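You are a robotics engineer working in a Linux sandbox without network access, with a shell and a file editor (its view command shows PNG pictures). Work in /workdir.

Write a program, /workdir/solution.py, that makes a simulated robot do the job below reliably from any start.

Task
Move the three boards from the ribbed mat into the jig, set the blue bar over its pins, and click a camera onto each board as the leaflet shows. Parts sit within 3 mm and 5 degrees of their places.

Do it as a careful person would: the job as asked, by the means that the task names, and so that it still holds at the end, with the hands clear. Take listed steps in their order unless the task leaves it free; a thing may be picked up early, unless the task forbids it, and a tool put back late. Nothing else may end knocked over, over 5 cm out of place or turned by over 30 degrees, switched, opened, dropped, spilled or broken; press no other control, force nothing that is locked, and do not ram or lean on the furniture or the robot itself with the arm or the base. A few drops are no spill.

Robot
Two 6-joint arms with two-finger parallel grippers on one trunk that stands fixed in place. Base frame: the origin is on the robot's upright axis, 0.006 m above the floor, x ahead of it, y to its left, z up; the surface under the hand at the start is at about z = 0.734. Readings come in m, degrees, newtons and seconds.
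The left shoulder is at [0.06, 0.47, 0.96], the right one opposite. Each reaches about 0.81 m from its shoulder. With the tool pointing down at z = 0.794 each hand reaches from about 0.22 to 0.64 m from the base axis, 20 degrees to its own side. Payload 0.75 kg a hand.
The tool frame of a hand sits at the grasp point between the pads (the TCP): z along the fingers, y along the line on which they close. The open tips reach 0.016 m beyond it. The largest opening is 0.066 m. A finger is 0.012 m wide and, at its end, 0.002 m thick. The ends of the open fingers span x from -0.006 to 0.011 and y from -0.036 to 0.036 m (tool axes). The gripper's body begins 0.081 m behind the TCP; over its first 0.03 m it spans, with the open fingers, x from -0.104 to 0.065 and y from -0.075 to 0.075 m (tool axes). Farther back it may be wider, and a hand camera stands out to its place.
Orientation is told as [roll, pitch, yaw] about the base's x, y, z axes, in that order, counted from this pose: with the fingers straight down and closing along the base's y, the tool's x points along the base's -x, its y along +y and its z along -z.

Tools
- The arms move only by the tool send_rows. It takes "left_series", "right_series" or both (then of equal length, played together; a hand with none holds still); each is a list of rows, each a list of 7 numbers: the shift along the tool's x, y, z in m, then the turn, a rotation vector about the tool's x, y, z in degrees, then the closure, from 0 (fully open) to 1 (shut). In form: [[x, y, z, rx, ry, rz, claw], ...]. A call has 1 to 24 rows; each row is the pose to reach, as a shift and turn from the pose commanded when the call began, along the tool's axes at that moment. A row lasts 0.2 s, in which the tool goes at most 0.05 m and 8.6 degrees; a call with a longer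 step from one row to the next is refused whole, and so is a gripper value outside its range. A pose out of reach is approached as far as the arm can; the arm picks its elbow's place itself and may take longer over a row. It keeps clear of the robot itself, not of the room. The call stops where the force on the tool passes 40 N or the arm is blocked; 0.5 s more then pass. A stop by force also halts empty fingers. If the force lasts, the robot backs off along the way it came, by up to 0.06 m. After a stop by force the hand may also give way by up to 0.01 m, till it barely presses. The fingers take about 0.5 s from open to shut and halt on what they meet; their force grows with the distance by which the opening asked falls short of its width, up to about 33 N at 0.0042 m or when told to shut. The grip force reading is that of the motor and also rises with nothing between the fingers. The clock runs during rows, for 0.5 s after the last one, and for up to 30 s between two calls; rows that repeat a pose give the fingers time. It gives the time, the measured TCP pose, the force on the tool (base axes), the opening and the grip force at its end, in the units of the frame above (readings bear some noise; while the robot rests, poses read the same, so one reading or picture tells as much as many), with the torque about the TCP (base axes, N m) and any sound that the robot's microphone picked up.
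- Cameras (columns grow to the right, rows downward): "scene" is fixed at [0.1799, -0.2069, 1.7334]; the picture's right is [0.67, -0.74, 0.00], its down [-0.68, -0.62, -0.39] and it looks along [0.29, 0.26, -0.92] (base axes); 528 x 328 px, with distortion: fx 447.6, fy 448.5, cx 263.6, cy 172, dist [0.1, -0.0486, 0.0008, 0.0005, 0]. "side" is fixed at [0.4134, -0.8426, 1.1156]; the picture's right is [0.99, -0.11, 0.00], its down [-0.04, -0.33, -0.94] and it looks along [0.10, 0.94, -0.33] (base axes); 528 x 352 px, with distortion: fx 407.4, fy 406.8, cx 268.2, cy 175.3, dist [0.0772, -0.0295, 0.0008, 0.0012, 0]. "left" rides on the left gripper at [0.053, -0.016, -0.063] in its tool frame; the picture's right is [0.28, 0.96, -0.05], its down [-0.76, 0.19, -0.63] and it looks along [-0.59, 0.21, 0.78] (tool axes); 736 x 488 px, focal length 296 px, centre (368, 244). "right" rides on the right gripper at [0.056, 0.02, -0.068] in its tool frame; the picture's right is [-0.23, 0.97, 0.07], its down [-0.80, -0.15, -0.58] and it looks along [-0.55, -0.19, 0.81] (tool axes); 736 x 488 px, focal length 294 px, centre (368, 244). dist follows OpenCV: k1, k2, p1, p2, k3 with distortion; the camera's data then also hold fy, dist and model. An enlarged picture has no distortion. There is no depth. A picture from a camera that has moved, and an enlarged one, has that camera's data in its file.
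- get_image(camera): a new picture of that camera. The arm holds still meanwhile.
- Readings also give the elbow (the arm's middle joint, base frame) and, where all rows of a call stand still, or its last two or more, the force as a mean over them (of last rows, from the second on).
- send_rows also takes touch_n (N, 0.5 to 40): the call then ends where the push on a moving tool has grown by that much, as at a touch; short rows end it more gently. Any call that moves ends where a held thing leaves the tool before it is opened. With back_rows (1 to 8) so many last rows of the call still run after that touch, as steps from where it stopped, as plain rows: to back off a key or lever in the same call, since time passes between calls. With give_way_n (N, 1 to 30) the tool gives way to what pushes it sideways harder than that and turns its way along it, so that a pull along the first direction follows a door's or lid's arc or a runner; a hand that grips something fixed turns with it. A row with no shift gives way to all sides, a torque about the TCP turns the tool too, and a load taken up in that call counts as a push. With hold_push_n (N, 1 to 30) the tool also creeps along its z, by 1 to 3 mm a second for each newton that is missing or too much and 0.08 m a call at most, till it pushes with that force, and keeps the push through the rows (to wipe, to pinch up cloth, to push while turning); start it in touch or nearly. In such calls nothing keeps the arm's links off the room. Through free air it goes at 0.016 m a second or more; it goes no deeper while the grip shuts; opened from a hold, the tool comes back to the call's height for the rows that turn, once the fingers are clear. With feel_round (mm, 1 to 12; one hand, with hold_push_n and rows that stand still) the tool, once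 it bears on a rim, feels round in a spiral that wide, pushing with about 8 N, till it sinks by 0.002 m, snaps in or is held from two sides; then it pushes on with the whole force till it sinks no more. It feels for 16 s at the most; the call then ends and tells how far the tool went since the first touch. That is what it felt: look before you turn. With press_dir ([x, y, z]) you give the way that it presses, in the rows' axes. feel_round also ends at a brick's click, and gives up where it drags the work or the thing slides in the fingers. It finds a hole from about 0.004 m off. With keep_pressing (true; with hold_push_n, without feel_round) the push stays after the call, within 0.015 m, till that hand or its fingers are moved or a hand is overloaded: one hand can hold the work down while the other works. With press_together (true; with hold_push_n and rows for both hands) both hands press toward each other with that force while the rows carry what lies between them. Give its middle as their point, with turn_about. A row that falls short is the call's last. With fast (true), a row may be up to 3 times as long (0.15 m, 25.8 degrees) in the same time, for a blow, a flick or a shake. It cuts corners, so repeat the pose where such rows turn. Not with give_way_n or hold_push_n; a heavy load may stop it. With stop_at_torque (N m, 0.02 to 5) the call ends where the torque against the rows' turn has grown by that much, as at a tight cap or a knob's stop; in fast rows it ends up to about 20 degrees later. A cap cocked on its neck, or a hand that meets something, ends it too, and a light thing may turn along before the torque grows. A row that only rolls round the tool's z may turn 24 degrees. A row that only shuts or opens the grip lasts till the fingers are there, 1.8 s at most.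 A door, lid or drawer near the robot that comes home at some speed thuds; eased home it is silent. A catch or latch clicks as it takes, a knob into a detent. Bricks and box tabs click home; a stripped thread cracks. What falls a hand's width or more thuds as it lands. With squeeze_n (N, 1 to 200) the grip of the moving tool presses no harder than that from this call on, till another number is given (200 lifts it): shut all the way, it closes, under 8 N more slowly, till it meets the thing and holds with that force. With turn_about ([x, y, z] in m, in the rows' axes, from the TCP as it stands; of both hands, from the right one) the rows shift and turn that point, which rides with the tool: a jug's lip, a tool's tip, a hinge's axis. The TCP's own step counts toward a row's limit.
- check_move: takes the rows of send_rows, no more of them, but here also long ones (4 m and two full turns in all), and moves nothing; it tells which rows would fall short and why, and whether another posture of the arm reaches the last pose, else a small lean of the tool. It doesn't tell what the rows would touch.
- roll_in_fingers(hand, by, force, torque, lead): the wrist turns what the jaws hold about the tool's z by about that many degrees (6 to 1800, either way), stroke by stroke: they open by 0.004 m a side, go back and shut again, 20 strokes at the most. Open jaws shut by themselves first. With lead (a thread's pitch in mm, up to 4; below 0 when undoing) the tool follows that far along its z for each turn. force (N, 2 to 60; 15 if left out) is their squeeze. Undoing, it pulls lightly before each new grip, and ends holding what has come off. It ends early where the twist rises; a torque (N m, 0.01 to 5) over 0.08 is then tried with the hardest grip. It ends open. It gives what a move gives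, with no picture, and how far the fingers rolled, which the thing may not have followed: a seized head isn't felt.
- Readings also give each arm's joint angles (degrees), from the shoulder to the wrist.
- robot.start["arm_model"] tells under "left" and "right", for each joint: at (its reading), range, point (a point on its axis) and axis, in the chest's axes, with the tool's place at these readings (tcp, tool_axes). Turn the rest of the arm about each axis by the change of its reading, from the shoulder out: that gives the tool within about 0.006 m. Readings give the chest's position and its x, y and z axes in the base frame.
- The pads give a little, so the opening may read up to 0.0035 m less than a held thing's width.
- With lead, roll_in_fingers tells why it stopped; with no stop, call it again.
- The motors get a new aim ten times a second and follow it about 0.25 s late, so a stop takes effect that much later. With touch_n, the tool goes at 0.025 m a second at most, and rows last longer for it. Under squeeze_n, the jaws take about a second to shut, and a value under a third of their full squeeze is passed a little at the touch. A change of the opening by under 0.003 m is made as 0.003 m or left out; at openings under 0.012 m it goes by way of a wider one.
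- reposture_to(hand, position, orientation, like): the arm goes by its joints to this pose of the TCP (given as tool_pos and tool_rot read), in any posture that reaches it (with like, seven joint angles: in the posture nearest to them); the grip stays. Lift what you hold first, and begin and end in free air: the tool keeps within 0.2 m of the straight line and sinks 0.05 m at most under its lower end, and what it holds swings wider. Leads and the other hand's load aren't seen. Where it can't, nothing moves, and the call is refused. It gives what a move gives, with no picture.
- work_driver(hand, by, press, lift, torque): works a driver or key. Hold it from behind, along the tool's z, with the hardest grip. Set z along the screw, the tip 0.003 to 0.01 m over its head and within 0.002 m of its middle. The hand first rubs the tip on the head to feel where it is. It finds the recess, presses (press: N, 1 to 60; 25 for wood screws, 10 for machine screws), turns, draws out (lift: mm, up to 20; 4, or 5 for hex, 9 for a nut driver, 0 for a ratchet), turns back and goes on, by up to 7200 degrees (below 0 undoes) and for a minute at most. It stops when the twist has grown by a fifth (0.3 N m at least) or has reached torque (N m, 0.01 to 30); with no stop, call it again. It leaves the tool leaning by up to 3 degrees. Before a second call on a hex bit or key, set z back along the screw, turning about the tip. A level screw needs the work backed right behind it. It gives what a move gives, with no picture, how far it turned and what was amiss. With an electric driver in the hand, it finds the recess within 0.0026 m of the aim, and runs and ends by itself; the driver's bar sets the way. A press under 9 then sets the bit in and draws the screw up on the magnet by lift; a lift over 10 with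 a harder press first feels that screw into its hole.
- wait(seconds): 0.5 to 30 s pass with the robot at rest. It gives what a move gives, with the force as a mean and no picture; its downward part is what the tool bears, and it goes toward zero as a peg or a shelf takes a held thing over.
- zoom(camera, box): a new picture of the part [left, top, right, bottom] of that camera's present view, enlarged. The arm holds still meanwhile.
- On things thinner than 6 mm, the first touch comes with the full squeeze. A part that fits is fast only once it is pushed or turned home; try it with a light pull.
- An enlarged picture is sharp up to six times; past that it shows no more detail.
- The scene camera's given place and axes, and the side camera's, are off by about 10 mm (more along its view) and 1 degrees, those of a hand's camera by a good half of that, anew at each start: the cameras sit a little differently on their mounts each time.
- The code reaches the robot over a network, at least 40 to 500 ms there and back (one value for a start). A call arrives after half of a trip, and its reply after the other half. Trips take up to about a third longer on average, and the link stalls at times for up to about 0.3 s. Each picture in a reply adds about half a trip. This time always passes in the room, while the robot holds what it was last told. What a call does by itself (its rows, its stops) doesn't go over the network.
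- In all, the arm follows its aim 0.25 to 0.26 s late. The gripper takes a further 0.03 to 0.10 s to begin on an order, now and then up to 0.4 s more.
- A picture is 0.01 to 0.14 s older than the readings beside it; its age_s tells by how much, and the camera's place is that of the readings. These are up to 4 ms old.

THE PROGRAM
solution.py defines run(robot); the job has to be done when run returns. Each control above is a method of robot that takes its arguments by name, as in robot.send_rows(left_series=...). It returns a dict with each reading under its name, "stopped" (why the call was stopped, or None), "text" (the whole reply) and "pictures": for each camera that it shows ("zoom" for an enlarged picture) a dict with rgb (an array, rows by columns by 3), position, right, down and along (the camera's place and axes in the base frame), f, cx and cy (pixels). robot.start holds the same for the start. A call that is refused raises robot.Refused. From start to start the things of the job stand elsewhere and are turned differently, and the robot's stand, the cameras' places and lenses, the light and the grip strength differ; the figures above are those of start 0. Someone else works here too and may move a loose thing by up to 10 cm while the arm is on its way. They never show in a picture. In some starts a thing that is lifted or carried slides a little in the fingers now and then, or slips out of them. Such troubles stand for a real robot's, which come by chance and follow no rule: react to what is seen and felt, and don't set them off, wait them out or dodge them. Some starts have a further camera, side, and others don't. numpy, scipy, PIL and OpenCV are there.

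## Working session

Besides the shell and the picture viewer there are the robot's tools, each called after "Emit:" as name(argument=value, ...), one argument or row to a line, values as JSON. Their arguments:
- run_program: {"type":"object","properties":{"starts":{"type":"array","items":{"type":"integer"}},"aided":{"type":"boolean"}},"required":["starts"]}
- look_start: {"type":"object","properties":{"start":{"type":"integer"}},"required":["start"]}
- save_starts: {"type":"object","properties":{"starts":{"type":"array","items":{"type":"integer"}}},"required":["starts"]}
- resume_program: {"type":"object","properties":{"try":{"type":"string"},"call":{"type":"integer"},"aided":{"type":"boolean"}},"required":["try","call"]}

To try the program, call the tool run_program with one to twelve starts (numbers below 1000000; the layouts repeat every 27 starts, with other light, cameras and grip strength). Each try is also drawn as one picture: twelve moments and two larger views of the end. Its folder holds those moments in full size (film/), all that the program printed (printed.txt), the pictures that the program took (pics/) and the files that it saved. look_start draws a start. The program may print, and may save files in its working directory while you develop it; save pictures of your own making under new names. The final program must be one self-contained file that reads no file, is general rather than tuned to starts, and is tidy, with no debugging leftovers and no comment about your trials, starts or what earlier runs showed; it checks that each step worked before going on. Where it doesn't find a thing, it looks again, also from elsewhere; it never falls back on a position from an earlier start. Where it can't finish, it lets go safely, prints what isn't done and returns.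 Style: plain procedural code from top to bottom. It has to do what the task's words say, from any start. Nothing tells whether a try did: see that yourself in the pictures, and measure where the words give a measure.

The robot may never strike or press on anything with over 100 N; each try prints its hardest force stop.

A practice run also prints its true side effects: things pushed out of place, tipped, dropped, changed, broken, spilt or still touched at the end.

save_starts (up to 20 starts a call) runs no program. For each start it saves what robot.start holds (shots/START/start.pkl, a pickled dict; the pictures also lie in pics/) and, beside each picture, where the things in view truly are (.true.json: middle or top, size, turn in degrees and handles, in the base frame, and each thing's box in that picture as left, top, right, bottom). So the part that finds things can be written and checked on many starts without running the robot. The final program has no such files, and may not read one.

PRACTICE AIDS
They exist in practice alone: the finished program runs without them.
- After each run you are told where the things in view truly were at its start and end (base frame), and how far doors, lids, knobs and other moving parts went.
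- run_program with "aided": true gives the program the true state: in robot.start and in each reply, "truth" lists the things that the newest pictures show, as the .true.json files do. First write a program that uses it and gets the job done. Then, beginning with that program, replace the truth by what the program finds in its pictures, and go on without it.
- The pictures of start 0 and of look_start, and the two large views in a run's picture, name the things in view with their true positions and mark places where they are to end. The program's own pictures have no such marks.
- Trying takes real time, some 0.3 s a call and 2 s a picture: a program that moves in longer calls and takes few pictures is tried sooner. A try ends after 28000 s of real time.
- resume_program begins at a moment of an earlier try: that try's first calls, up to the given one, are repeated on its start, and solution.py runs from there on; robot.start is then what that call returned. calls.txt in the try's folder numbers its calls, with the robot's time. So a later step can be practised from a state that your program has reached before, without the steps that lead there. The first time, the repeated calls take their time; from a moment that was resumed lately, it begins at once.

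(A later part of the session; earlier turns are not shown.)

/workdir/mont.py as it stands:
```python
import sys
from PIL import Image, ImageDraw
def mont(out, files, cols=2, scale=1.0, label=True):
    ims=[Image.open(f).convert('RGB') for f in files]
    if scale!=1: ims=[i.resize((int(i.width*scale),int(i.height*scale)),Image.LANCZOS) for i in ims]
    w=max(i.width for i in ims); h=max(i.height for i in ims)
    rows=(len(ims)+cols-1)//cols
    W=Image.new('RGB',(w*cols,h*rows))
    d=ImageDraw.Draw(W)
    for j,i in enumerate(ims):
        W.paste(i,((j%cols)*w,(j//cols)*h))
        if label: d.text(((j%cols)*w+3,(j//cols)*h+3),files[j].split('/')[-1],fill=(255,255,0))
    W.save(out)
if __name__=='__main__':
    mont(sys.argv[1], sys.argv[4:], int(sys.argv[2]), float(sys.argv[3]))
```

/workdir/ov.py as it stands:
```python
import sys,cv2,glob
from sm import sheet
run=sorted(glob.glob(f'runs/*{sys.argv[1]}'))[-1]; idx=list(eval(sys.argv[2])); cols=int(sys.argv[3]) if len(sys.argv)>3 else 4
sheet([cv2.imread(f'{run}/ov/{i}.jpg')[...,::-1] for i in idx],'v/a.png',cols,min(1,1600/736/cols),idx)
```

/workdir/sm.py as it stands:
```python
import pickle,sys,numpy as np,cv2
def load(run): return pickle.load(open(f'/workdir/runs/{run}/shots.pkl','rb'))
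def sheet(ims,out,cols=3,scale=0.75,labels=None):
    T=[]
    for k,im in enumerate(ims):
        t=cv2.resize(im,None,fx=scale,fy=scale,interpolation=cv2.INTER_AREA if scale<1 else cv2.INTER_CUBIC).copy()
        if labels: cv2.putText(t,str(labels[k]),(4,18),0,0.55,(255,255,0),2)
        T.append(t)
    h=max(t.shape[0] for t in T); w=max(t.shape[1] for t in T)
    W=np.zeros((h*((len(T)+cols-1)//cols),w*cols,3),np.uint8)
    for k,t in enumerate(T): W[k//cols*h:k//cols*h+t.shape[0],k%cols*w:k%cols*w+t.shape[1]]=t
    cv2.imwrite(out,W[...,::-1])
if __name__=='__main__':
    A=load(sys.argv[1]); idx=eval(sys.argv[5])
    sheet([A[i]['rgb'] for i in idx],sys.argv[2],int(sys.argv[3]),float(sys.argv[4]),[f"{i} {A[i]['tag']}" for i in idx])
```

Emit:
run_program(
  starts=[3,13,15,24,6,8,12,20],
)

```text
start 3: the program ran to its end; ended at 981 s after 611 calls; force stops 0; side effects: none; picture: runs/035_start3/film.png
truly, at the start (base frame, m): terminal board middle [0.49, 0.364, 0.757], turned -77.0 degrees; terminal board middle [0.506, 0.283, 0.757], turned 112.0 degrees; terminal board middle [0.564, 0.165, 0.757], turned 97.0 degrees; hold-down bar middle [0.355, -0.035, 0.746], turned 102.0 degrees; scanner camera module middle [0.481, -0.274, 0.755], turned -106.0 degrees; scanner camera module middle [0.466, -0.319, 0.755], turned -111.0 degrees; scanner camera module middle [0.533, -0.287, 0.755], turned -105.0 degrees; scanner camera module middle [0.514, -0.333, 0.755], turned 66.0 degrees; third receipt printer middle [0.469, 0.154, 0.762], turned to -12.9 degrees (shut 0.0, open 40.0); second receipt printer middle [0.417, 0.247, 0.762], turned to -12.9 degrees (shut 0.0, open 40.0); ribbed foam mat middle [0.551, 0.277, 0.745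], turned -74.0 degrees; first receipt printer middle [0.582, 0.385, 0.769], turned to -0.0 degrees (shut 0.0, open 40.0); module rest middle [0.499, -0.303, 0.745], turned -108.0 degrees
truly, at the end (base frame, m): terminal board middle [0.562, 0.058, 0.761], turned -91.0 degrees; terminal board middle [0.561, -0.035, 0.761], turned -91.0 degrees; terminal board middle [0.371, 0.065, 0.774], turned 124.0 degrees; hold-down bar middle [0.355, -0.035, 0.746], turned 102.0 degrees; scanner camera module middle [0.481, -0.274, 0.755], turned -106.0 degrees; scanner camera module middle [0.466, -0.319, 0.755], turned -111.0 degrees; scanner camera module middle [0.533, -0.287, 0.755], turned -105.0 degrees; scanner camera module middle [0.514, -0.333, 0.755], turned 66.0 degrees; module rest middle [0.499, -0.303, 0.745], turned -108.0 degrees; ribbed foam mat middle [0.552, 0.277, 0.745], turned -74.0 degrees
truly, parts that move: third receipt printer turns from 0 (shut) to 40 (open) degrees: -12.9 at the start, -85 to -12.9 on the way, -77 at the end; second receipt printer turns from 0 (shut) to 40 (open) degrees: -12.9 at the start, -85 to 1.6 on the way, -0 at the end; first receipt printer turns from 0 (shut) to 40 (open) degrees: -0 at the start, -85 to 0.2 on the way, -0 at the end
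c159 the left row 14 (left hand): the held thing left the tool
c610 Giving up, as no board could be put in its place
c611 Not done: board 3, the bar, camera 1, camera 2, camera 3
real 754 cpu 127

start 13: the program ran to its end; ended at 1145 s after 492 calls; force stops 0; side effects: none; picture: runs/035_start13/film.png
truly, at the start (base frame, m): terminal board middle [0.431, 0.408, 0.754], turned 102.0 degrees; terminal board middle [0.494, 0.324, 0.754], turned 93.0 degrees; terminal board middle [0.504, 0.249, 0.754], turned -85.0 degrees; hold-down bar middle [0.329, -0.07, 0.743], turned -32.0 degrees; scanner camera module middle [0.44, -0.258, 0.752], turned -63.0 degrees; scanner camera module middle [0.435, -0.302, 0.752], turned 96.0 degrees; scanner camera module middle [0.492, -0.265, 0.752], turned -99.0 degrees; scanner camera module middle [0.482, -0.311, 0.752], turned -110.0 degrees; module rest middle [0.46, -0.284, 0.742], turned -99.0 degrees; second receipt printer middle [0.398, 0.321, 0.759], turned to -12.9 degrees (shut 0.0, open 40.0); first receipt printer middle [0.337, 0.388, 0.759], turned to -12.9 degrees (shut 0.0, open 40.0)
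truly, at the end (base frame, m): terminal board middle [0.554, -0.095, 0.758], turned -88.0 degrees; terminal board middle [0.552, -0.002, 0.758], turned -88.0 degrees; terminal board middle [0.549, 0.09, 0.758], turned -88.0 degrees; hold-down bar middle [0.504, -0.003, 0.768], turned -88.0 degrees; scanner camera module middle [0.592, -0.008, 0.762], turned -86.0 degrees; scanner camera module middle [0.434, -0.301, 0.752], turned 96.0 degrees; scanner camera module middle [0.594, -0.101, 0.762], turned -89.0 degrees; scanner camera module middle [0.589, 0.084, 0.762], turned -88.0 degrees; ribbed foam mat middle [0.506, 0.347, 0.742], turned -72.0 degrees; module rest middle [0.459, -0.282, 0.742], turned -99.0 degrees
truly, parts that move: second receipt printer turns from 0 (shut) to 40 (open) degrees: -12.9 at the start, -85 to 0.3 on the way, -0 at the end; first receipt printer turns from 0 (shut) to 40 (open) degrees: -12.9 at the start, -85 to 0.2 on the way, -0 at the end; third receipt printer turns from 0 (shut) to 40 (open) degrees: 0 at the start, -85 to 0.1 on the way, -0 at the end
c176 the board was not seen where it was expected
c418 the hand did not get to its goal
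c492 Done.
real 853 cpu 80

start 15: the program ran to its end; ended at 1761 s after 717 calls; force stops 3, the hardest at 45 N; side effects: cam module b is still touched; picture: runs/035_start15/film.png
truly, at the start (base frame, m): terminal board middle [0.469, 0.46, 0.768], turned 101.0 degrees; terminal board middle [0.478, 0.382, 0.768], turned 101.0 degrees; terminal board middle [0.511, 0.27, 0.768], turned 93.0 degrees; hold-down bar middle [0.341, -0.012, 0.757], turned -106.0 degrees; scanner camera module middle [0.455, -0.2, 0.766], turned 97.0 degrees; scanner camera module middle [0.51, -0.203, 0.766], turned 83.0 degrees; scanner camera module middle [0.505, -0.252, 0.766], turned -98.0 degrees; module rest middle [0.479, -0.226, 0.756], turned -95.0 degrees; third receipt printer middle [0.415, 0.267, 0.773], turned to -12.9 degrees (shut 0.0, open 40.0); second receipt printer middle [0.383, 0.365, 0.773], turned to -12.9 degrees (shut 0.0, open 40.0); first receipt printer middle [0.374, 0.443, 0.773], turned to -12.9 degrees (shut 0.0, open 40.0)
truly, at the end (base frame, m): terminal board middle [0.567, 0.095, 0.772], turned -89.0 degrees; terminal board middle [0.568, 0.002, 0.772], turned -89.0 degrees; terminal board middle [0.571, -0.089, 0.772], turned -89.0 degrees; hold-down bar middle [0.52, 0.001, 0.782], turned -89.0 degrees; scanner camera module middle [0.321, -0.259, 0.774], turned -18.0 degrees; scanner camera module middle [0.607, 0.088, 0.776], turned -89.0 degrees; module rest middle [0.479, -0.226, 0.756], turned -95.0 degrees; ribbed foam mat middle [0.519, 0.379, 0.755], turned -82.0 degrees; third receipt printer middle [0.665, -0.087, 0.784], turned to -0.0 degrees (shut 0.0, open 40.0); second receipt printer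 middle [0.661, 0.012, 0.784], turned to -0.0 degrees (shut 0.0, open 40.0)
truly, parts that move: third receipt printer turns from 0 (shut) to 40 (open) degrees: -12.9 at the start, -85 to 0.2 on the way, -0 at the end; second receipt printer turns from 0 (shut) to 40 (open) degrees: -12.9 at the start, -85 to -0 on the way, -0 at the end; first receipt printer turns from 0 (shut) to 40 (open) degrees: -12.9 at the start, -85 to -0 on the way, -0 at the end
c387 the right row 1 (right hand): the force on the tool passed its limit at 42 N (the readings are from 
c402 the hand did not get to its goal
c420 the hand did not get to its goal
c480 the right row 8 (right hand): the force on the tool passed its limit at 45 N (the readings are from 
c523 the hand did not get to its goal
c570 the hand did not get to its goal
c593 the hand did not get to its goal
c617 the hand did not get to its goal
c639 the hand did not get to its goal
c660 the hand did not get to its goal
c689 the hand did not get to its goal
c711 the hand did not get to its goal
c711 Giving up, as no camera could be put in its place
c717 The hands are not clear, as the right row 4 (right hand): the force on the tool passed its limit at 
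c717 Not done: camera 2, camera 3
real 1385 cpu 145

start 24: the program ran to its end; ended at 999 s after 501 calls; force stops 0; side effects: none; picture: runs/035_start24/film.png
truly, at the start (base frame, m): terminal board middle [0.527, 0.359, 0.752], turned 95.0 degrees; terminal board middle [0.563, 0.25, 0.752], turned 99.0 degrees; terminal board middle [0.544, 0.154, 0.752], turned -71.0 degrees; hold-down bar middle [0.38, -0.06, 0.741], turned -93.0 degrees; scanner camera module middle [0.461, -0.276, 0.75], turned -137.0 degrees; scanner camera module middle [0.422, -0.308, 0.75], turned -141.0 degrees; scanner camera module middle [0.495, -0.311, 0.75], turned 38.0 degrees; scanner camera module middle [0.456, -0.347, 0.75], turned -153.0 degrees; second receipt printer middle [0.468, 0.236, 0.757], turned to -12.9 degrees (shut 0.0, open 40.0); first receipt printer middle [0.431, 0.351, 0.757], turned to -12.9 degrees (shut 0.0, open 40.0); module rest middle [0.459, -0.31, 0.74], turned -138.0 degrees; third receipt printer middle [0.633, 0.184, 0.764], turned to 0.0 degrees (shut 0.0, open 40.0); ribbed foam mat middle [0.584, 0.256, 0.739], turned -86.0 degrees
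truly, at the end (base frame, m): terminal board middle [0.569, -0.08, 0.756], turned -86.0 degrees; terminal board middle [0.576, -0.171, 0.756], turned -86.0 degrees; terminal board middle [0.561, 0.011, 0.756], turned -85.0 degrees; hold-down bar middle [0.52, -0.084, 0.766], turned -85.0 degrees; scanner camera module middle [0.461, -0.276, 0.75], turned -137.0 degrees; scanner camera module middle [0.422, -0.308, 0.75], turned -141.0 degrees; scanner camera module middle [0.449, -0.093, 0.735], turned -67.0 degrees; scanner camera module middle [0.456, -0.347, 0.75], turned -153.0 degrees; module rest middle [0.459, -0.31, 0.74], turned -138.0 degrees
truly, parts that move: second receipt printer turns from 0 (shut) to 40 (open) degrees: -12.9 at the start, -85 to 2.3 on the way, -0 at the end; first receipt printer turns from 0 (shut) to 40 (open) degrees: -12.9 at the start, -85 to 5.6 on the way, -0 at the end; third receipt printer turns from 0 (shut) to 40 (open) degrees: 0 at the start, -85 to 0.2 on the way, -0 at the end
c306 the jig was not seen where it was expected
c339 the hand did not get to its goal
c362 the hand did not get to its goal
c377 the hand did not get to its goal
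c390 the hand did not get to its goal
c404 the hand did not get to its goal
c419 the hand did not get to its goal
c431 the hand did not get to its goal
c447 the hand did not get to its goal
c463 the hand did not get to its goal
c477 the hand did not get to its goal
c489 the hand did not get to its goal
c489 Giving up, as no camera could be put in its place
c501 Not done: camera 1, camera 2, camera 3
real 822 cpu 117

start 6: the program ran to its end; ended at 1057 s after 485 calls; force stops 0; side effects: none; picture: runs/035_start6/film.png
truly, at the start (base frame, m): terminal board middle [0.508, 0.247, 0.761], turned 86.0 degrees; terminal board middle [0.494, 0.163, 0.761], turned -91.0 degrees; terminal board middle [0.475, 0.069, 0.761], turned 80.0 degrees; hold-down bar middle [0.433, -0.313, 0.749], turned 140.0 degrees; scanner camera module middle [0.597, -0.426, 0.758], turned -111.0 degrees; scanner camera module middle [0.578, -0.473, 0.758], turned -110.0 degrees; scanner camera module middle [0.639, -0.44, 0.758], turned 77.0 degrees; scanner camera module middle [0.623, -0.488, 0.758], turned 40.0 degrees; third receipt printer middle [0.381, 0.088, 0.765], turned to -12.9 degrees (shut 0.0, open 40.0); first receipt printer middle [0.412, 0.254, 0.765], turned to -12.9 degrees (shut 0.0, open 40.0); ribbed foam mat middle [0.527, 0.141, 0.748], turned -99.0 degrees; second receipt printer middle [0.588, 0.162, 0.772], turned to 1.9 degrees (shut 0.0, open 40.0); module rest middle [0.61, -0.456, 0.748], turned -107.0 degrees
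truly, at the end (base frame, m): terminal board middle [0.594, -0.22, 0.765], turned -82.0 degrees; terminal board middle [0.581, -0.129, 0.765], turned -81.0 degrees; terminal board middle [0.608, -0.311, 0.765], turned -81.0 degrees; hold-down bar middle [0.547, -0.226, 0.774], turned 99.0 degrees; scanner camera module middle [0.635, -0.221, 0.769], turned -82.0 degrees; scanner camera module middle [0.621, -0.13, 0.769], turned -81.0 degrees; scanner camera module middle [0.639, -0.44, 0.758], turned 77.0 degrees; scanner camera module middle [0.649, -0.312, 0.769], turned -81.0 degrees; module rest middle [0.61, -0.456, 0.748], turned -107.0 degrees
truly, parts that move: third receipt printer turns from 0 (shut) to 40 (open) degrees: -12.9 at the start, -85 to 2.8 on the way, -0 at the end; first receipt printer turns from 0 (shut) to 40 (open) degrees: -12.9 at the start, -85 to 3.6 on the way, -0 at the end; second receipt printer turns from 0 (shut) to 40 (open) degrees: 1.9 at the start, -85 to 3.5 on the way, -0 at the end
c55 the board was not seen where it was expected
c485 Done.
real 761 cpu 87

start 8: the program ran to its end; ended at 1141 s after 630 calls; force stops 0; side effects: none; picture: runs/035_start8/film.png
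truly, at the start (base frame, m): terminal board middle [0.383, 0.241, 0.757], turned 82.0 degrees; terminal board middle [0.39, 0.158, 0.757], turned 90.0 degrees; terminal board middle [0.372, 0.079, 0.757], turned -91.0 degrees; hold-down bar middle [0.372, -0.268, 0.745], turned -55.0 degrees; scanner camera module middle [0.558, -0.425, 0.754], turned -81.0 degrees; scanner camera module middle [0.566, -0.475, 0.754], turned -66.0 degrees; scanner camera module middle [0.607, -0.419, 0.754], turned -80.0 degrees; scanner camera module middle [0.617, -0.465, 0.754], turned -97.0 degrees; second receipt printer middle [0.294, 0.159, 0.761], turned to -12.9 degrees (shut 0.0, open 40.0); third receipt printer middle [0.466, 0.076, 0.769], turned to 0.0 degrees (shut 0.0, open 40.0); ribbed foam mat middle [0.41, 0.152, 0.744], turned -97.0 degrees; first receipt printer middle [0.288, 0.255, 0.761], turned to -12.9 degrees (shut 0.0, open 40.0); module rest middle [0.585, -0.445, 0.744], turned -81.0 degrees
truly, at the end (base frame, m): terminal board middle [0.542, -0.086, 0.761], turned -86.0 degrees; terminal board middle [0.547, -0.178, 0.761], turned -86.0 degrees; terminal board middle [0.373, 0.083, 0.757], turned -90.0 degrees; hold-down bar middle [0.372, -0.268, 0.745], turned -55.0 degrees; scanner camera module middle [0.558, -0.425, 0.754], turned -81.0 degrees; scanner camera module middle [0.566, -0.475, 0.754], turned -66.0 degrees; scanner camera module middle [0.607, -0.419, 0.754], turned -80.0 degrees; scanner camera module middle [0.617, -0.465, 0.754], turned -97.0 degrees; module rest middle [0.585, -0.445, 0.744], turned -81.0 degrees; ribbed foam mat middle [0.411, 0.152, 0.744], turned -97.0 degrees
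truly, parts that move: second receipt printer turns from 0 (shut) to 40 (open) degrees: -12.9 at the start, -85 to 2.5 on the way, -0 at the end; third receipt printer turns from 0 (shut) to 40 (open) degrees: 0 at the start, 0 to 4.7 on the way, 4.6 at the end; first receipt printer turns from 0 (shut) to 40 (open) degrees: -12.9 at the start, -85 to -0 on the way, -0 at the end
c43 the board is not in the fingers
c629 Giving up, as no board could be put in its place
c630 Not done: board 3, the bar, camera 1, camera 2, camera 3
real 896 cpu 129

start 12: the program ran to its end; ended at 759 s after 397 calls; force stops 0; side effects: none; picture: runs/035_start12/film.png
truly, at the start (base frame, m): terminal board middle [0.528, 0.283, 0.763], turned 75.0 degrees; terminal board middle [0.546, 0.175, 0.763], turned 81.0 degrees; terminal board middle [0.539, 0.096, 0.763], turned 82.0 degrees; hold-down bar middle [0.348, 0.104, 0.752], turned 75.0 degrees; scanner camera module middle [0.522, -0.377, 0.761], turned -121.0 degrees; scanner camera module middle [0.496, -0.42, 0.761], turned -110.0 degrees; scanner camera module middle [0.57, -0.408, 0.761], turned -134.0 degrees; scanner camera module middle [0.543, -0.446, 0.761], turned -118.0 degrees; third receipt printer middle [0.444, 0.11, 0.768], turned to -12.9 degrees (shut 0.0, open 40.0); second receipt printer middle [0.452, 0.191, 0.768], turned to -12.9 degrees (shut 0.0, open 40.0); module rest middle [0.534, -0.412, 0.751], turned -124.0 degrees; first receipt printer middle [0.435, 0.309, 0.768], turned to -12.9 degrees (shut 0.0, open 40.0); ribbed foam mat middle [0.568, 0.179, 0.751], turned -84.0 degrees; camera leaflet middle [0.765, -0.224, 0.877], turned -98.0 degrees; carton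 of sim holders middle [0.728, -0.54, 0.881], turned -109.0 degrees
truly, at the end (base frame, m): terminal board middle [0.519, -0.062, 0.767], turned -98.0 degrees; terminal board middle [0.506, -0.153, 0.767], turned -98.0 degrees; terminal board middle [0.494, -0.243, 0.767], turned -98.0 degrees; hold-down bar middle [0.458, -0.147, 0.777], turned 82.0 degrees; scanner camera module middle [0.544, -0.166, 0.772], turned -97.0 degrees; scanner camera module middle [0.532, -0.256, 0.772], turned -97.0 degrees; scanner camera module middle [0.57, -0.408, 0.761], turned -134.0 degrees; scanner camera module middle [0.557, -0.075, 0.772], turned -98.0 degrees; module rest middle [0.534, -0.412, 0.751], turned -124.0 degrees; third receipt printer middle [0.587, -0.257, 0.78], turned to -0.0 degrees (shut 0.0, open 40.0); carton of sim holders middle [0.728, -0.54, 0.881], turned -109.0 degrees; carton of aerial films middle [0.728, -0.536, 0.826], turned -104.0 degrees
truly, parts that move: third receipt printer turns from 0 (shut) to 40 (open) degrees: -12.9 at the start, -85 to 0.7 on the way, -0 at the end; second receipt printer turns from 0 (shut) to 40 (open) degrees: -12.9 at the start, -85 to 0.6 on the way, -0 at the end; first receipt printer turns from 0 (shut) to 40 (open) degrees: -12.9 at the start, -85 to 0.2 on the way, -0 at the end
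c397 Done.
real 570 cpu 54

start 20: the program ran to its end; ended at 673 s after 343 calls; force stops 0; side effects: none; picture: runs/035_start20/film.png
truly, at the start (base frame, m): terminal board middle [0.469, 0.413, 0.761], turned 80.0 degrees; terminal board middle [0.458, 0.315, 0.761], turned 81.0 degrees; terminal board middle [0.47, 0.198, 0.76], turned -97.0 degrees; hold-down bar middle [0.313, -0.039, 0.75], turned -76.0 degrees; scanner camera module middle [0.453, -0.266, 0.759], turned -74.0 degrees; scanner camera module middle [0.474, -0.309, 0.759], turned 107.0 degrees; scanner camera module middle [0.497, -0.242, 0.759], turned 111.0 degrees; scanner camera module middle [0.52, -0.286, 0.759], turned -71.0 degrees; module rest middle [0.486, -0.275, 0.749], turned -66.0 degrees; second receipt printer middle [0.363, 0.331, 0.766], turned to -12.9 degrees (shut 0.0, open 40.0); third receipt printer middle [0.563, 0.184, 0.771], turned to 0.0 degrees (shut 0.0, open 40.0)
truly, at the end (base frame, m): terminal board middle [0.548, -0.015, 0.765], turned -81.0 degrees; terminal board middle [0.29, -0.305, 0.747], turned -171.0 degrees; terminal board middle [0.533, 0.076, 0.765], turned -81.0 degrees; hold-down bar middle [0.313, -0.039, 0.75], turned -76.0 degrees; scanner camera module middle [0.453, -0.266, 0.759], turned -74.0 degrees; scanner camera module middle [0.474, -0.309, 0.759], turned 107.0 degrees; scanner camera module middle [0.497, -0.242, 0.759], turned 111.0 degrees; scanner camera module middle [0.52, -0.286, 0.759], turned -71.0 degrees; second receipt printer middle [0.304, -0.398, 0.759], turned to -0.0 degrees (shut 0.0, open 40.0); ribbed foam mat middle [0.506, 0.318, 0.748], turned -91.0 degrees; module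 rest middle [0.486, -0.275, 0.749], turned -66.0 degrees
truly, parts that move: second receipt printer turns from 0 (shut) to 40 (open) degrees: -12.9 at the start, -85 to 2.6 on the way, -0 at the end; third receipt printer turns from 0 (shut) to 40 (open) degrees: 0 at the start, -85 to 0.3 on the way, -0 at the end; first receipt printer turns from 0 (shut) to 40 (open) degrees: -12.9 at the start, -85 to 2.7 on the way, -0 at the end
c192 the jig was not seen where it was expected
c203 the jig was not seen where it was expected
c214 the jig was not seen where it was expected
c251 the jig was not seen where it was expected
c262 the jig was not seen where it was expected
c273 the jig was not seen where it was expected
c308 the jig was not seen where it was expected
c319 the jig was not seen where it was expected
c330 the jig was not seen where it was expected
c330 Giving up, as no board could be put in its place
c343 Not done: board 3, the bar, camera 1, camera 2, camera 3
real 533 cpu 54
```

```bash
cd /workdir && cat > kp.sh <<'E'
for r in runs/$1_*; do mkdir -p keep/$(basename $r); cp -r $r/ov $r/log.txt $r/*.pkl keep/$(basename $r)/; done
E
cat > lg.sh <<'E'
# lg.sh RUN from to : log lines between calls
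awk -v a=$2 -v b=$3 '{if (match($0,/ c[0-9]+ /)) c=substr($0,RSTART+2,RLENGTH-3)+0} c>=a && c<=b' keep/$1/log.txt | sed 's/spare /s/; s/; the commanded.*//; s/  */ /g; s/\[ /[/g; s/ \]/]/g' | cut -c1-125
E
sh kp.sh 035; sh lg.sh 035_start20 180 203 | grep -v 'board check_hold'; sh lg.sh 035_start8 0 75 | grep -v nudge; grep -h calibrate keep/035*/log.txt | tr '\n' ' '
```

```text
 #67 c186 jig bring_over r32 q0.76 d[-4.1 -7.4 -4.6] [-0.1 -0.1 -0.2]
bring_over board [20.9 4.2 116.5] [0.4 -14.2 0.1]
 #69 c189 jig bring_over r8 q0.71 d[-3. 4.1 -0.3] [0.3 0.1 0.3]
bring_over board [27.9 -1.3 46.1] [-0.4 -14.6 -0.1]
 #71 c192 jig bring_over r8 q0.43 d[0.1 2.7 -0.1] [-0.1 0. 0.7]
Trying again, as the jig was not seen where it was expected
plan board [548.9 -106.9 877.9] cost 6.7 right lean 16 flip 
== state 194 set_in cpu 26
 #73 c197 jig bring_over r42 q0.72 d[2.6 -3. 0.4] [-0.3 -0.1 -0.2]
bring_over board [11.6 -0.6 115.3] [0.4 -14. -0.]
 #75 c200 jig bring_over r8 q0.71 d[-2.8 3.2 -0.7] [0.2 0. 0.2]
bring_over board [27.3 -1.2 46.1] [-0.2 -14.9 -0.1]
 #77 c203 jig bring_over r8 q0.41 d[0.4 2.3 0.2] [-0.1 -0.3 0.6]
Trying again, as the jig was not seen where it was expected
plan board [548.3 -108.6 877.1] cost 12.7 right lean 16 flip 
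== state 205 set_in cpu 29
calibrate q0.95
calibrate q0.97
 #1 c11 board discover r7.5 q0.94 d[-0.1 -0.6 0.3] [2.3 -1.4 -0.3]
 #2 c12 board discover r7.5 q0.99 d[-0. -0.6 0.8] [3.1 -1.4 -0.3]
 #3 c13 board discover r7.5 q0.49 d[-0.7 3.5 4.6] [0.6 0.4 -2.4]
 #4 c17 board discover r7.5 q0.88 d[-0.2 0.6 -1.2] [-1.2 0.7 0.2]
 #5 c18 jig discover r15 q0.86 d[0.3 0. -0.3] [-0.1 -0. -180.]
 #6 c21 bar discover r10 q0.91 d[0.6 -0.1 1.1] [0. 0.8 0.2]
 #7 c22 module rest discover r10 q0.92 d[2.8 4.3 -5.7] [0.8 1.4 0.8]
== state 22 board cpu 7
plan board [380.4 141.7 767.1] cost 19.1 left lean 10 flip ('spot', [290.0, -75.0, 746.0], -45)
plan board [372.9 223.9 762.5] cost 19.0 left lean 10 flip ('spot', [290.0, -75.0, 746.0], -45)
plan board [357.9 72.6 760.] cost 8.0 right lean 15 flip 
 #8 c25 board grasp r32 q0.88 d[12.8 1.3 -1.6] [-0.6 -1. -0.6]
 #9 c27 board grasp r8 q0.93 d[0.7 0.4 0.2] [-0.2 0.1 0.]
 #10 c29 board grasp r4 q0.93 d[-0. 0.5 0.1] [-0.2 0. -0.]
 #11 c33 board grasp r2 q0.91 d[0.1 0.2 0.] [0. 0. 0.]
Trying again, as the board is not in the fingers
 out c46 moved [-0. 1.9 30.7] w65.5
 #12 c64 board discover r7.5 q0.14 d[8.4 9.5 -0.7] [-0.7 -0.1 -174.2]
 #13 c67 board discover r7.5 q0.02 d[4.6 -1.9 0.] [-0.3 0.7 175.9]
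plan board [380.4 141.7 767.1] cost 19.1 left lean 10 flip ('spot', [290.0, -75.0, 746.0], -45)
plan board [372.9 223.9 762.5] cost 19.0 left lean 10 flip ('spot', [290.0, -75.0, 746.0], -45)
 #14 c72 board grasp r32 q0.89 d[-6. -10.9 -2.1] [-0.3 0.2 1.8]
 #15 c74 board grasp r8 q0.94 d[-2.3 -2.6 0.6] [-0.1 0.1 0.3]
calibrate q0.95 calibrate q0.99 calibrate q0.93 calibrate q0.99 calibrate q0.89 calibrate q1.00 calibrate q0.90 calibrate q0.99 calibrate q1.00 calibrate q1.00 calibrate q0.94 calibrate q0.99 calibrate q0.95 calibrate q0.99 calibrate q0.95 calibrate q0.97 
```

```bash
cd /workdir && sh lg.sh 035_start8 30 45 | grep nudge; ls runs/035_start8/pics | sed -n '30,70p' | grep png | tr '\n' ' '; python mont.py v/a.png 2 1 keep/035_start20/ov/71.jpg keep/035_start8/ov/11.jpg $(ls runs/035_start8/pics/*.png | awk -F/ '{n=substr($4,1,3)+0} n>=48 && n<=58' | head -2)
```

```text
 nudge c30 [-0.2 -1.1 -8.7] miss [-0.8 -2.5 -4.4] s[10.1] F[-2.9, -6.4, 0.4] w66.0
 nudge c32 [0.8 2.5 4.4] miss [-0.2 0.8 2.] s[10.3] F[3.2, 6.6, -2.0] w66.0
 nudge c35 [0.2 -0.5 -8.] miss [0.5 0.6 1.6] s[9.8] F[-2.7, -4.9, 2.3] w65.8
 nudge c36 [-0.5 -0.6 -1.6] miss [0.5 0.5 1.4] s[9.4] F[-2.6, -5.2, 4.7] w66.0
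 nudge c37 [-0.5 -0.5 -1.4] miss [0.5 0.5 1.4] s[9.4] F[-2.4, -5.5, 3.7] w66.0
 nudge c38 [-0.5 -0.5 -1.4] miss [0.5 0.5 1.4] s[9.4] F[-3.3, -4.5, 3.4] w66.0
 nudge c39 [-0.5 -0.5 -1.4] miss [0.5 0.5 1.4] s[9.4] F[-2.2, -5.1, 4.1] w66.0
 nudge c40 [-0.5 -0.5 -1.4] miss [0.5 0.5 1.4] s[9.4] F[-2.9, -4.7, 5.2] w66.0
 nudge c41 [-0.5 -0.5 -1.4] miss [0.5 0.5 1.4] s[9.4] F[-3.0, -4.5, 4.7] w66.0
 nudge c42 [-0.5 -0.5 -1.4] miss [0.7 0.6 1.1] s[8.1] F[-2.2, -5.4, 4.9] w66.0
021_zoom.png 024_zoom.png 025_zoom.png 026_zoom.png 030_zoom.png 032_zoom.png 035_zoom.png 040_zoom.png 064_zoom.png 067_zoom.png 069_zoom.png 072_zoom.png 074_zoom.png 077_zoom.png 079_zoom.png 080_zoom.png 083_zoom.png 084_zoom.png 086_zoom.png 090_zoom.png 092_zoom.png 
```

View /workdir/v/a.png

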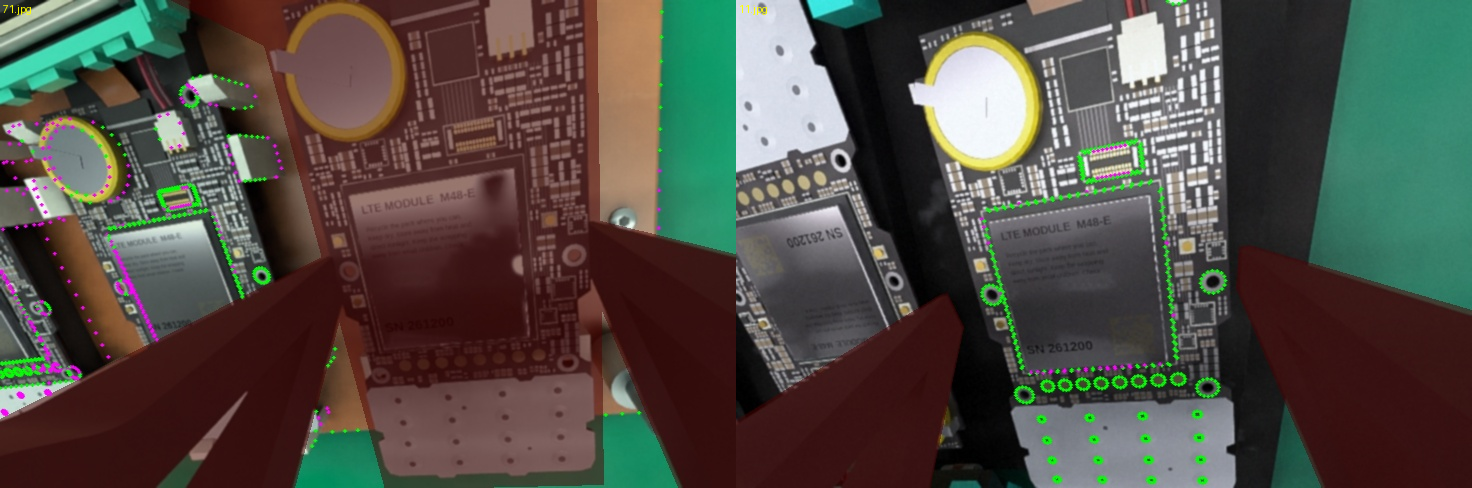

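```bash
cd /workdir && sed -n '40,50p' runs/035_start8/calls.txt | cut -c1-200; sh lg.sh 035_start8 200 330 | grep -v 'nudge\|check_hold' | tail -22; ls runs/035_start8/pics/*.png | wc -l;  ls runs/035_start8/film; ls runs/035_start8/pics/*.png | tail -30 | xargs -n1 basename | tr '\n' ' '
```

```text
40 67.7 s send_rows
41 69.1 s send_rows
42 70.5 s send_rows
43 71.9 s send_rows
44 73.9 s send_rows
45 75.3 s send_rows
46 77.9 s send_rows
47 82.7 s send_rows
48 83.6 s reposture_to
49 89.0 s send_rows
50 92.0 s send_rows
 #64 c231 board discover r7.5 q0.26 d[-0.7 -0.3 0.2] [-0. -0.6 -0.2]
 #65 c236 board discover r7.5 q0.74 d[4.6 -4.5 -8.2] [-0.2 0.8 0.3]
 #66 c237 board discover r7.5 q0.28 d[1.3 1.3 0.3] [0.5 1. 0.4]
 #67 c241 board discover r7.5 q0.38 d[0.4 2.8 0.8] [-0.9 2.1 0.1]
 #68 c244 board discover r7.5 q0.18 d[-0.2 -2.7 1.2] [0.6 0.5 0.2]
 #69 c256 board discover r7.5 q0.89 d[1.2 -1.5 -3.8] [0.4 0.2 0.3]
 #70 c260 board discover r7.5 q0.36 d[0.9 -3. 0.2] [-0.9 1.1 2.5]
 #71 c264 board discover r7.5 q0.07 d[-0.4 -4. 0.1] [0.1 -0.2 -1.4]
 #72 c265 board discover r7.5 q0.27 d[-0.6 -0.4 0.1] [0.4 -0.4 -0.3]
 #73 c270 board discover r7.5 q0.73 d[3.9 -4.1 -7.5] [-0.1 0.9 -0.1]
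 #74 c274 board discover r7.5 q0.38 d[0.3 3.1 0.8] [-0.5 2.1 0.5]
 #75 c288 board discover r7.5 q0.89 d[1. -1.2 -3.4] [0.5 0.3 0.2]
 #76 c292 board discover r7.5 q0.36 d[0.6 -2.3 -0.5] [-0.6 0.9 1.6]
 #77 c296 board discover r7.5 q0.11 d[-3.1 6.4 0.3] [-0.7 1. 179.3]
 #78 c297 board discover r7.5 q0.28 d[-0.5 -0.2 0.1] [0.1 -0.2 -0.]
 #79 c302 board discover r7.5 q0.75 d[4.4 -4.5 -8.1] [-0.1 0.8 -0.1]
 #80 c306 board discover r7.5 q0.37 d[0.2 2.9 0.9] [-0.6 2.1 0.2]
 #81 c309 board discover r7.5 q0.12 d[-0.1 1.8 -1.1] [-0.3 0.1 3.2]
 #82 c321 board discover r7.5 q0.91 d[1. -1.3 -3.3] [0.2 0.2 0.2]
 #83 c325 board discover r7.5 q0.38 d[0.9 -3.7 0.] [-1.3 1.5 2.7]
 #84 c329 board discover r7.5 q0.10 d[-0.6 -3.9 0.5] [0.7 0.6 -2.5]
 #85 c330 board discover r7.5 q0.26 d[-0.7 -0.2 0.2] [-0.2 -0.5 -0.1]
296
00_0s.png
01_43s.png
02_84s.png
03_126s.png
04_191s.png
05_274s.png
06_347s.png
07_487s.png
08_673s.png
09_835s.png
10_978s.png
11_1141s.png
630_zoom.png 631_zoom.png 633_zoom.png 634_zoom.png 636_zoom.png 637_zoom.png 640_zoom.png 643_zoom.png 644_zoom.png 647_zoom.png 648_zoom.png 652_zoom.png 653_zoom.png 656_zoom.png 657_zoom.png 658_zoom.png 660_zoom.png 662_zoom.png 663_zoom.png 664_zoom.png 667_zoom.png 668_zoom.png 670_zoom.png 671_zoom.png 673_zoom.png 674_zoom.png 677_zoom.png 680_zoom.png 683_zoom.png 684_zoom.png 
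```

```bash
cd /workdir && python ov.py 035_start8 "(64,65,67,68,69,70)" 3
```

```text
(no output)
```

View /workdir/v/a.png

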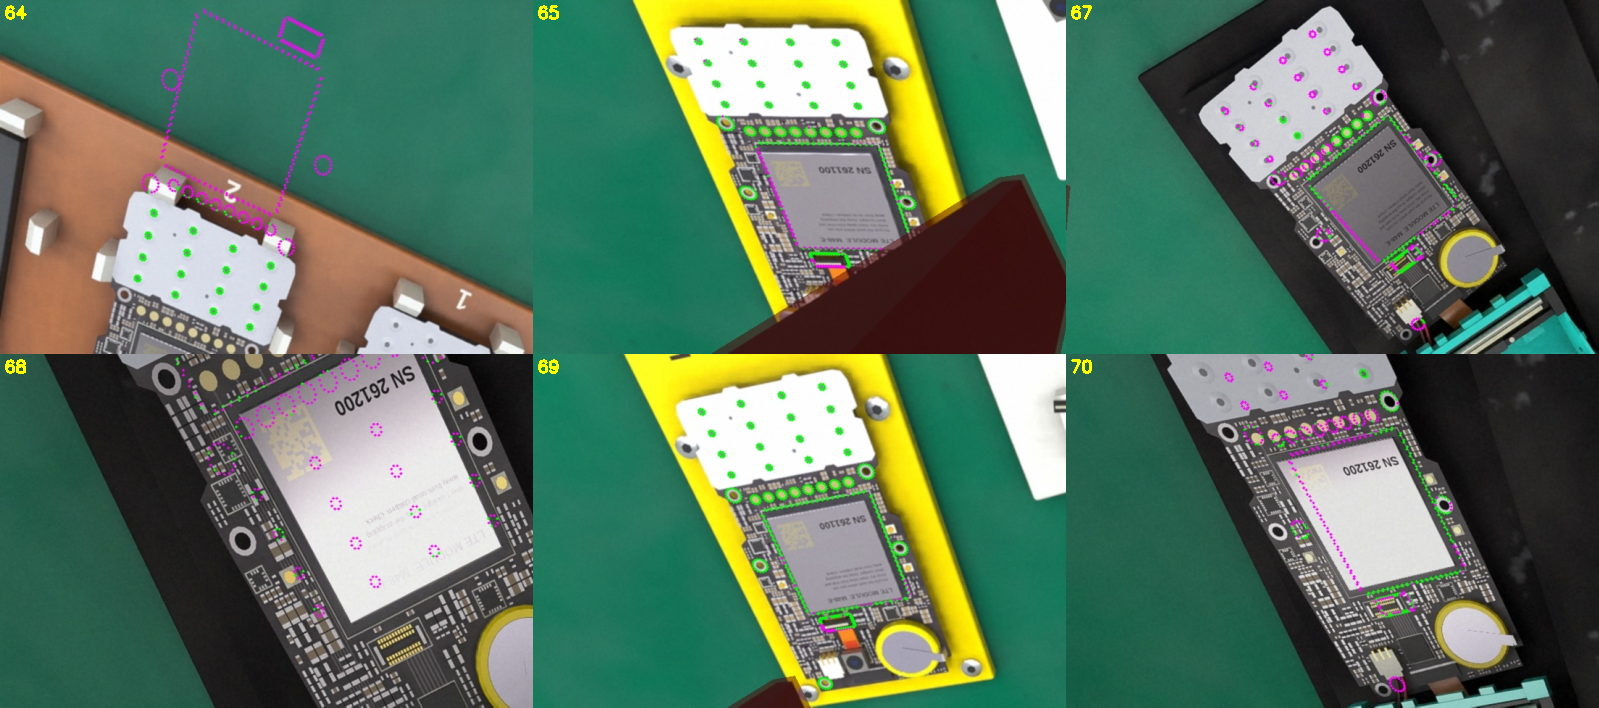

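```bash
cd /workdir && sh lg.sh 035_start24 280 341 | grep -v 'check_hold' | awk '!/nudge/ || ++n<12 || n>17' | cut -c1-105; echo; sh lg.sh 035_start15 365 403 | grep -v 'check_hold' | cut -c1-125 | head -32
```

```text
 #104 c281 jig bring_over r32 q0.56 d[-6.5 9.3 -3.2] [1.2 -0.1 2.]
bring_over camera [0.1 -16.1 68.] [10.3 0.3 -2.7]
 #106 c284 jig bring_over r8 q0.58 d[-1.4 -1.4 -0.6] [-0.1 0.4 -0.1]
bring_over camera [0.7 -5.7 25.4] [11.8 0. -0.6]
 #108 c287 jig bring_over r8 q0.53 d[-0.4 -0.4 -0.2] [0.1 0.1 0.]
bring_over camera [-0.6 -3.3 9.8] [11.9 0.5 0.]
 nudge c288 [0.4 3.6 -4.6] miss [0.3 0.3 -0.1] s[2.1] F[-0.2, 1.3, 1.0] w7.3
 #110 c290 jig set_in r2 q0.53 d[-0.2 0. -0.1] [-0.1 -0. 0.]
set_in camera [0.6 0.5 5.2] [13.6 -0.2 -0.]
 nudge c291 [-0.5 -0.3 -5.7] miss [0.7 0.9 1.8] s[0.8] F[-6.6, -6.6, 5.6] w7.3
 press c292 9 moved [-0.6 -0.8 -1.] F[4.8, 5.5, 10.1] q[80.4 32.8] w7.3
 press c293 14 moved [-0.4 -0.5 -0.3] F[4.5, 5.2, 12.0] q[80.3 33.] w7.3
 press c294 19 moved [-1.9 -0.8 -0.1] F[12.6, 12.6, 12.3] q[79.6 34.6] w7.3
 rattle c295 2.0 moved [0. 0. -0.1]
 nudge c297 [4.6 0.4 3.5] miss [-1.4 1. -0.6] s[4.8] F[2.1, 2.9, -1.5] w7.3
 nudge c298 [1.4 -1. 0.] miss [-2. 0. -2.5] s[4.7] F[3.6, 2.7, -1.5] w7.3
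 nudge c299 [2. -0. 3.1] miss [-2.2 -0. -3.5] s[4.9] F[4.2, 5.8, -0.3] w7.3
 nudge c300 [2.2 0. 3.5] miss [-2.2 0.2 -3.6] s[4.8] F[3.1, 3.4, -1.1] w7.3
 nudge c301 [2.2 -0.2 3.6] miss [-2.6 -0.1 -3.8] s[5.] F[4.0, 5.7, -2.4] w7.3
 nudge c302 [2.6 0.1 3.8] miss [-1.7 -0.7 -2.1] s[5.] F[1.6, 2.8, -1.7] w7.3
 nudge c303 [1.7 0.7 2.1] miss [-1. -1. -1.] s[5.] F[0.9, 1.8, 1.2] w7.3
 nudge c304 [1. 1. 0.] miss [-0. -0.2 3.] s[5.4] F[0.2, 1.2, 4.5] w7.3
 #112 c306 jig set_in r2 q0.36 d[-0.8 -0.2 -0.1] [-1.3 0.9 0.9]
Trying again, as the jig was not seen where it was expected
plan camera [571.3 3.1 827.5] cost 38.9 right lean 51 flip 
== state 308 set_in cpu 55
 #114 c311 jig bring_over r42 q0.52 d[1.5 2.2 0.1] [0.1 -0.4 0.3]
bring_over camera [-9.2 -7.6 69.1] [7.2 1.1 -0.5]
 #116 c314 jig bring_over r8 q0.49 d[-0.9 -1.6 -0.4] [-0.1 0.3 -0.1]
bring_over camera [1. -0.8 27.4] [8.1 0. 0.1]
 #118 c317 jig bring_over r8 q0.48 d[-0.2 -0.2 -0.1] [-0. -0.1 0.1]
bring_over camera [0.4 0.8 14.1] [8.9 0.2 -0.]
 nudge c318 [-0.1 -0.4 -9.1] miss [-1.1 -1. -2.2] s[0.7] F[-2.0, -3.0, 2.5] w7.3
 #120 c326 jig set_in r2 q0.50 d[-0.4 -0.3 -0.3] [0. 0.3 0.2]
set_in camera [0.4 0.5 5.9] [9.6 -0.5 -0.]
 press c329 9 moved [-1.5 -1. -1.8] F[6.0, 6.5, 9.9] q[80.5 34.5] w7.3
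 press c330 14 moved [-1. -0.5 0.1] F[13.1, 11.2, 9.9] q[79.9 35.8] w7.3
 press c331 19 moved [-2.6 -0.7 -1.1] F[7.1, 7.3, 16.3] q[79.3 37.6] w7.3
 rattle c332 2.0 moved [-1.5 -0.2 -0.3]
 nudge c334 [6.6 4.1 4.9] miss [-1.5 0.2 2.8] s[5.8] F[-0.4, 0.2, 0.3] w7.3
 nudge c335 [1.5 -0.2 -2.8] miss [-0.9 0.4 3.] s[5.7] F[-0.5, 0.1, 1.5] w7.3
 nudge c336 [0.9 -0.4 -3.] miss [-0.1 2.1 4.9] s[5.6] F[-2.3, -0.9, 8.6] w7.3
 nudge c337 [0.1 -2.1 -4.9] miss [0.1 2.1 6.2] s[5.9] F[-1.6, -0.7, 10.2] w7.3
 nudge c338 [-0.1 -2.1 -6.2] miss [0. 2.2 7.7] s[6.2] F[-4.2, -1.1, 11.6] w7.3
 nudge c339 [-0. -2.2 -7.7] miss [1.1 1.4 9.6] s[6.2] F[-5.3, -4.4, 15.6] w7.3
Trying again, as the hand did not get to its goal
plan camera [572.4 0. 808.7] cost 42.1 right lean 52 flip 
== state 341 set_in cpu 61

 nudge c367 [2.8 0.8 1.6] miss [1. 0.3 4.1] s[6.8] F[0.8, 0.8, 1.2] w7.3
 nudge c368 [-1. -0.3 -4.1] miss [1. 0.3 3.6] s[6.7] F[1.2, 0.8, 1.0] w7.3
 nudge c369 [-1. -0.3 -3.6] miss [-0.3 -0.5 0.9] s[6.7] F[0.3, 0.7, 0.3] w7.3
 #128 c371 jig set_in r2 q0.53 d[0.3 0.3 0.2] [0.1 -0. -0.2]
set_in camera [0.2 -0.4 5.1] [17.3 -3.6 0.2]
 nudge c372 [0.2 0.5 -5.7] miss [-0.2 0.5 3.2] s[6.] F[-0.6, 0.4, 3.5] w7.3
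 press c373 13 moved [-0.1 -0.7 -0.3] F[7.2, 4.7, 14.4] q[77.7 39.1] w7.3
 press c374 20 moved [-0.2 0.3 0.3] F[9.5, 9.4, 22.8] q[77.5 39.5] w7.3
 press c375 27 moved [-0. -0.3 -0.5] F[8.1, 8.7, 32.1] q[77.5 39.6] w7.3
 rattle c376 2.8 moved [-0.5 -0.5 -0.9]
 nudge c379 [0.7 0.1 2.1] miss [0.4 -0.5 -0.7] s[8.5] F[0.3, 1.2, -1.0] w7.3
 #130 c381 jig set_in r2 q0.59 d[0.4 0.3 -0.3] [0.2 -0.2 -0.]
set_in camera [0.3 -0.3 4.4] [20.3 -0.3 0.5]
 nudge c383 [-0.2 0.7 -4.8] miss [1.5 0.4 6.6] s[8.5] F[-1.5, -1.9, 6.3] w7.3
 press c384 14 moved [-1.7 1.4 -2.3] F[8.3, 6.8, 14.8] q[76.8 41.1] w7.3
 press c385 22 moved [-1.6 1.7 -1.2] F[7.5, 7.7, 28.8] q[76.8 41.3] w7.3
 press c386 30 moved [-0.1 0.5 -0.3] F[4.7, 4.9, 39.5] q[76.7 41.6] w7.3
 !! 387 [] stopped in row 1 (right hand): the force on the tool passed its limit at 42 N (the readings are from after the sto
Trying again, as the right arm was stopped: stopped in row 1 (right hand): the force on the tool passed its limit at 42 N (th
plan camera [590.5 -7.3 837.2] cost 43.4 right lean 55 flip 
== state 389 set_in cpu 77
 #132 c392 jig bring_over r42 q0.64 d[0.4 -3.9 0.] [-0.3 -0.1 -0.1]
bring_over camera [-5.5 -2.8 63.3] [7.9 5.7 1.4]
 #134 c395 jig bring_over r8 q0.57 d[-0.2 2.1 1.] [0.2 -0.1 -0.1]
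bring_over camera [0.5 -3.8 24.8] [3.7 -0.6 -0.5]
 #136 c398 jig bring_over r8 q0.54 d[-0.2 0.6 0.4] [-0. 0.1 -0.]
bring_over camera [0.2 -0.6 16.9] [4.2 -0.9 0.2]
 nudge c399 [0.4 -0.2 -11.9] miss [-1.3 0.1 6.7] s[-1.7] F[1.1, 2.2, 0.7] w7.3
 nudge c400 [1.3 -0.1 -6.7] miss [-1.5 0.3 5.] s[-1.6] F[0.0, 1.8, 3.2] w7.3
 nudge c401 [1.5 -0.3 -5.] miss [-0.9 0.6 7.3] s[-1.4] F[-2.1, -0.1, 8.1] w7.3
 nudge c402 [0.9 -0.6 -7.3] miss [-1.4 1.4 9.7] s[-0.6] F[-3.2, -2.8, 8.0] w7.3
Trying again, as the hand did not get to its goal
```

```bash
cd /workdir
python mont.py v/a.png 2 1 keep/035_start24/ov/110.jpg keep/035_start24/ov/112.jpg keep/035_start24/ov/109.jpg keep/035_start15/ov/127.jpg
```

```text
(no output)
```

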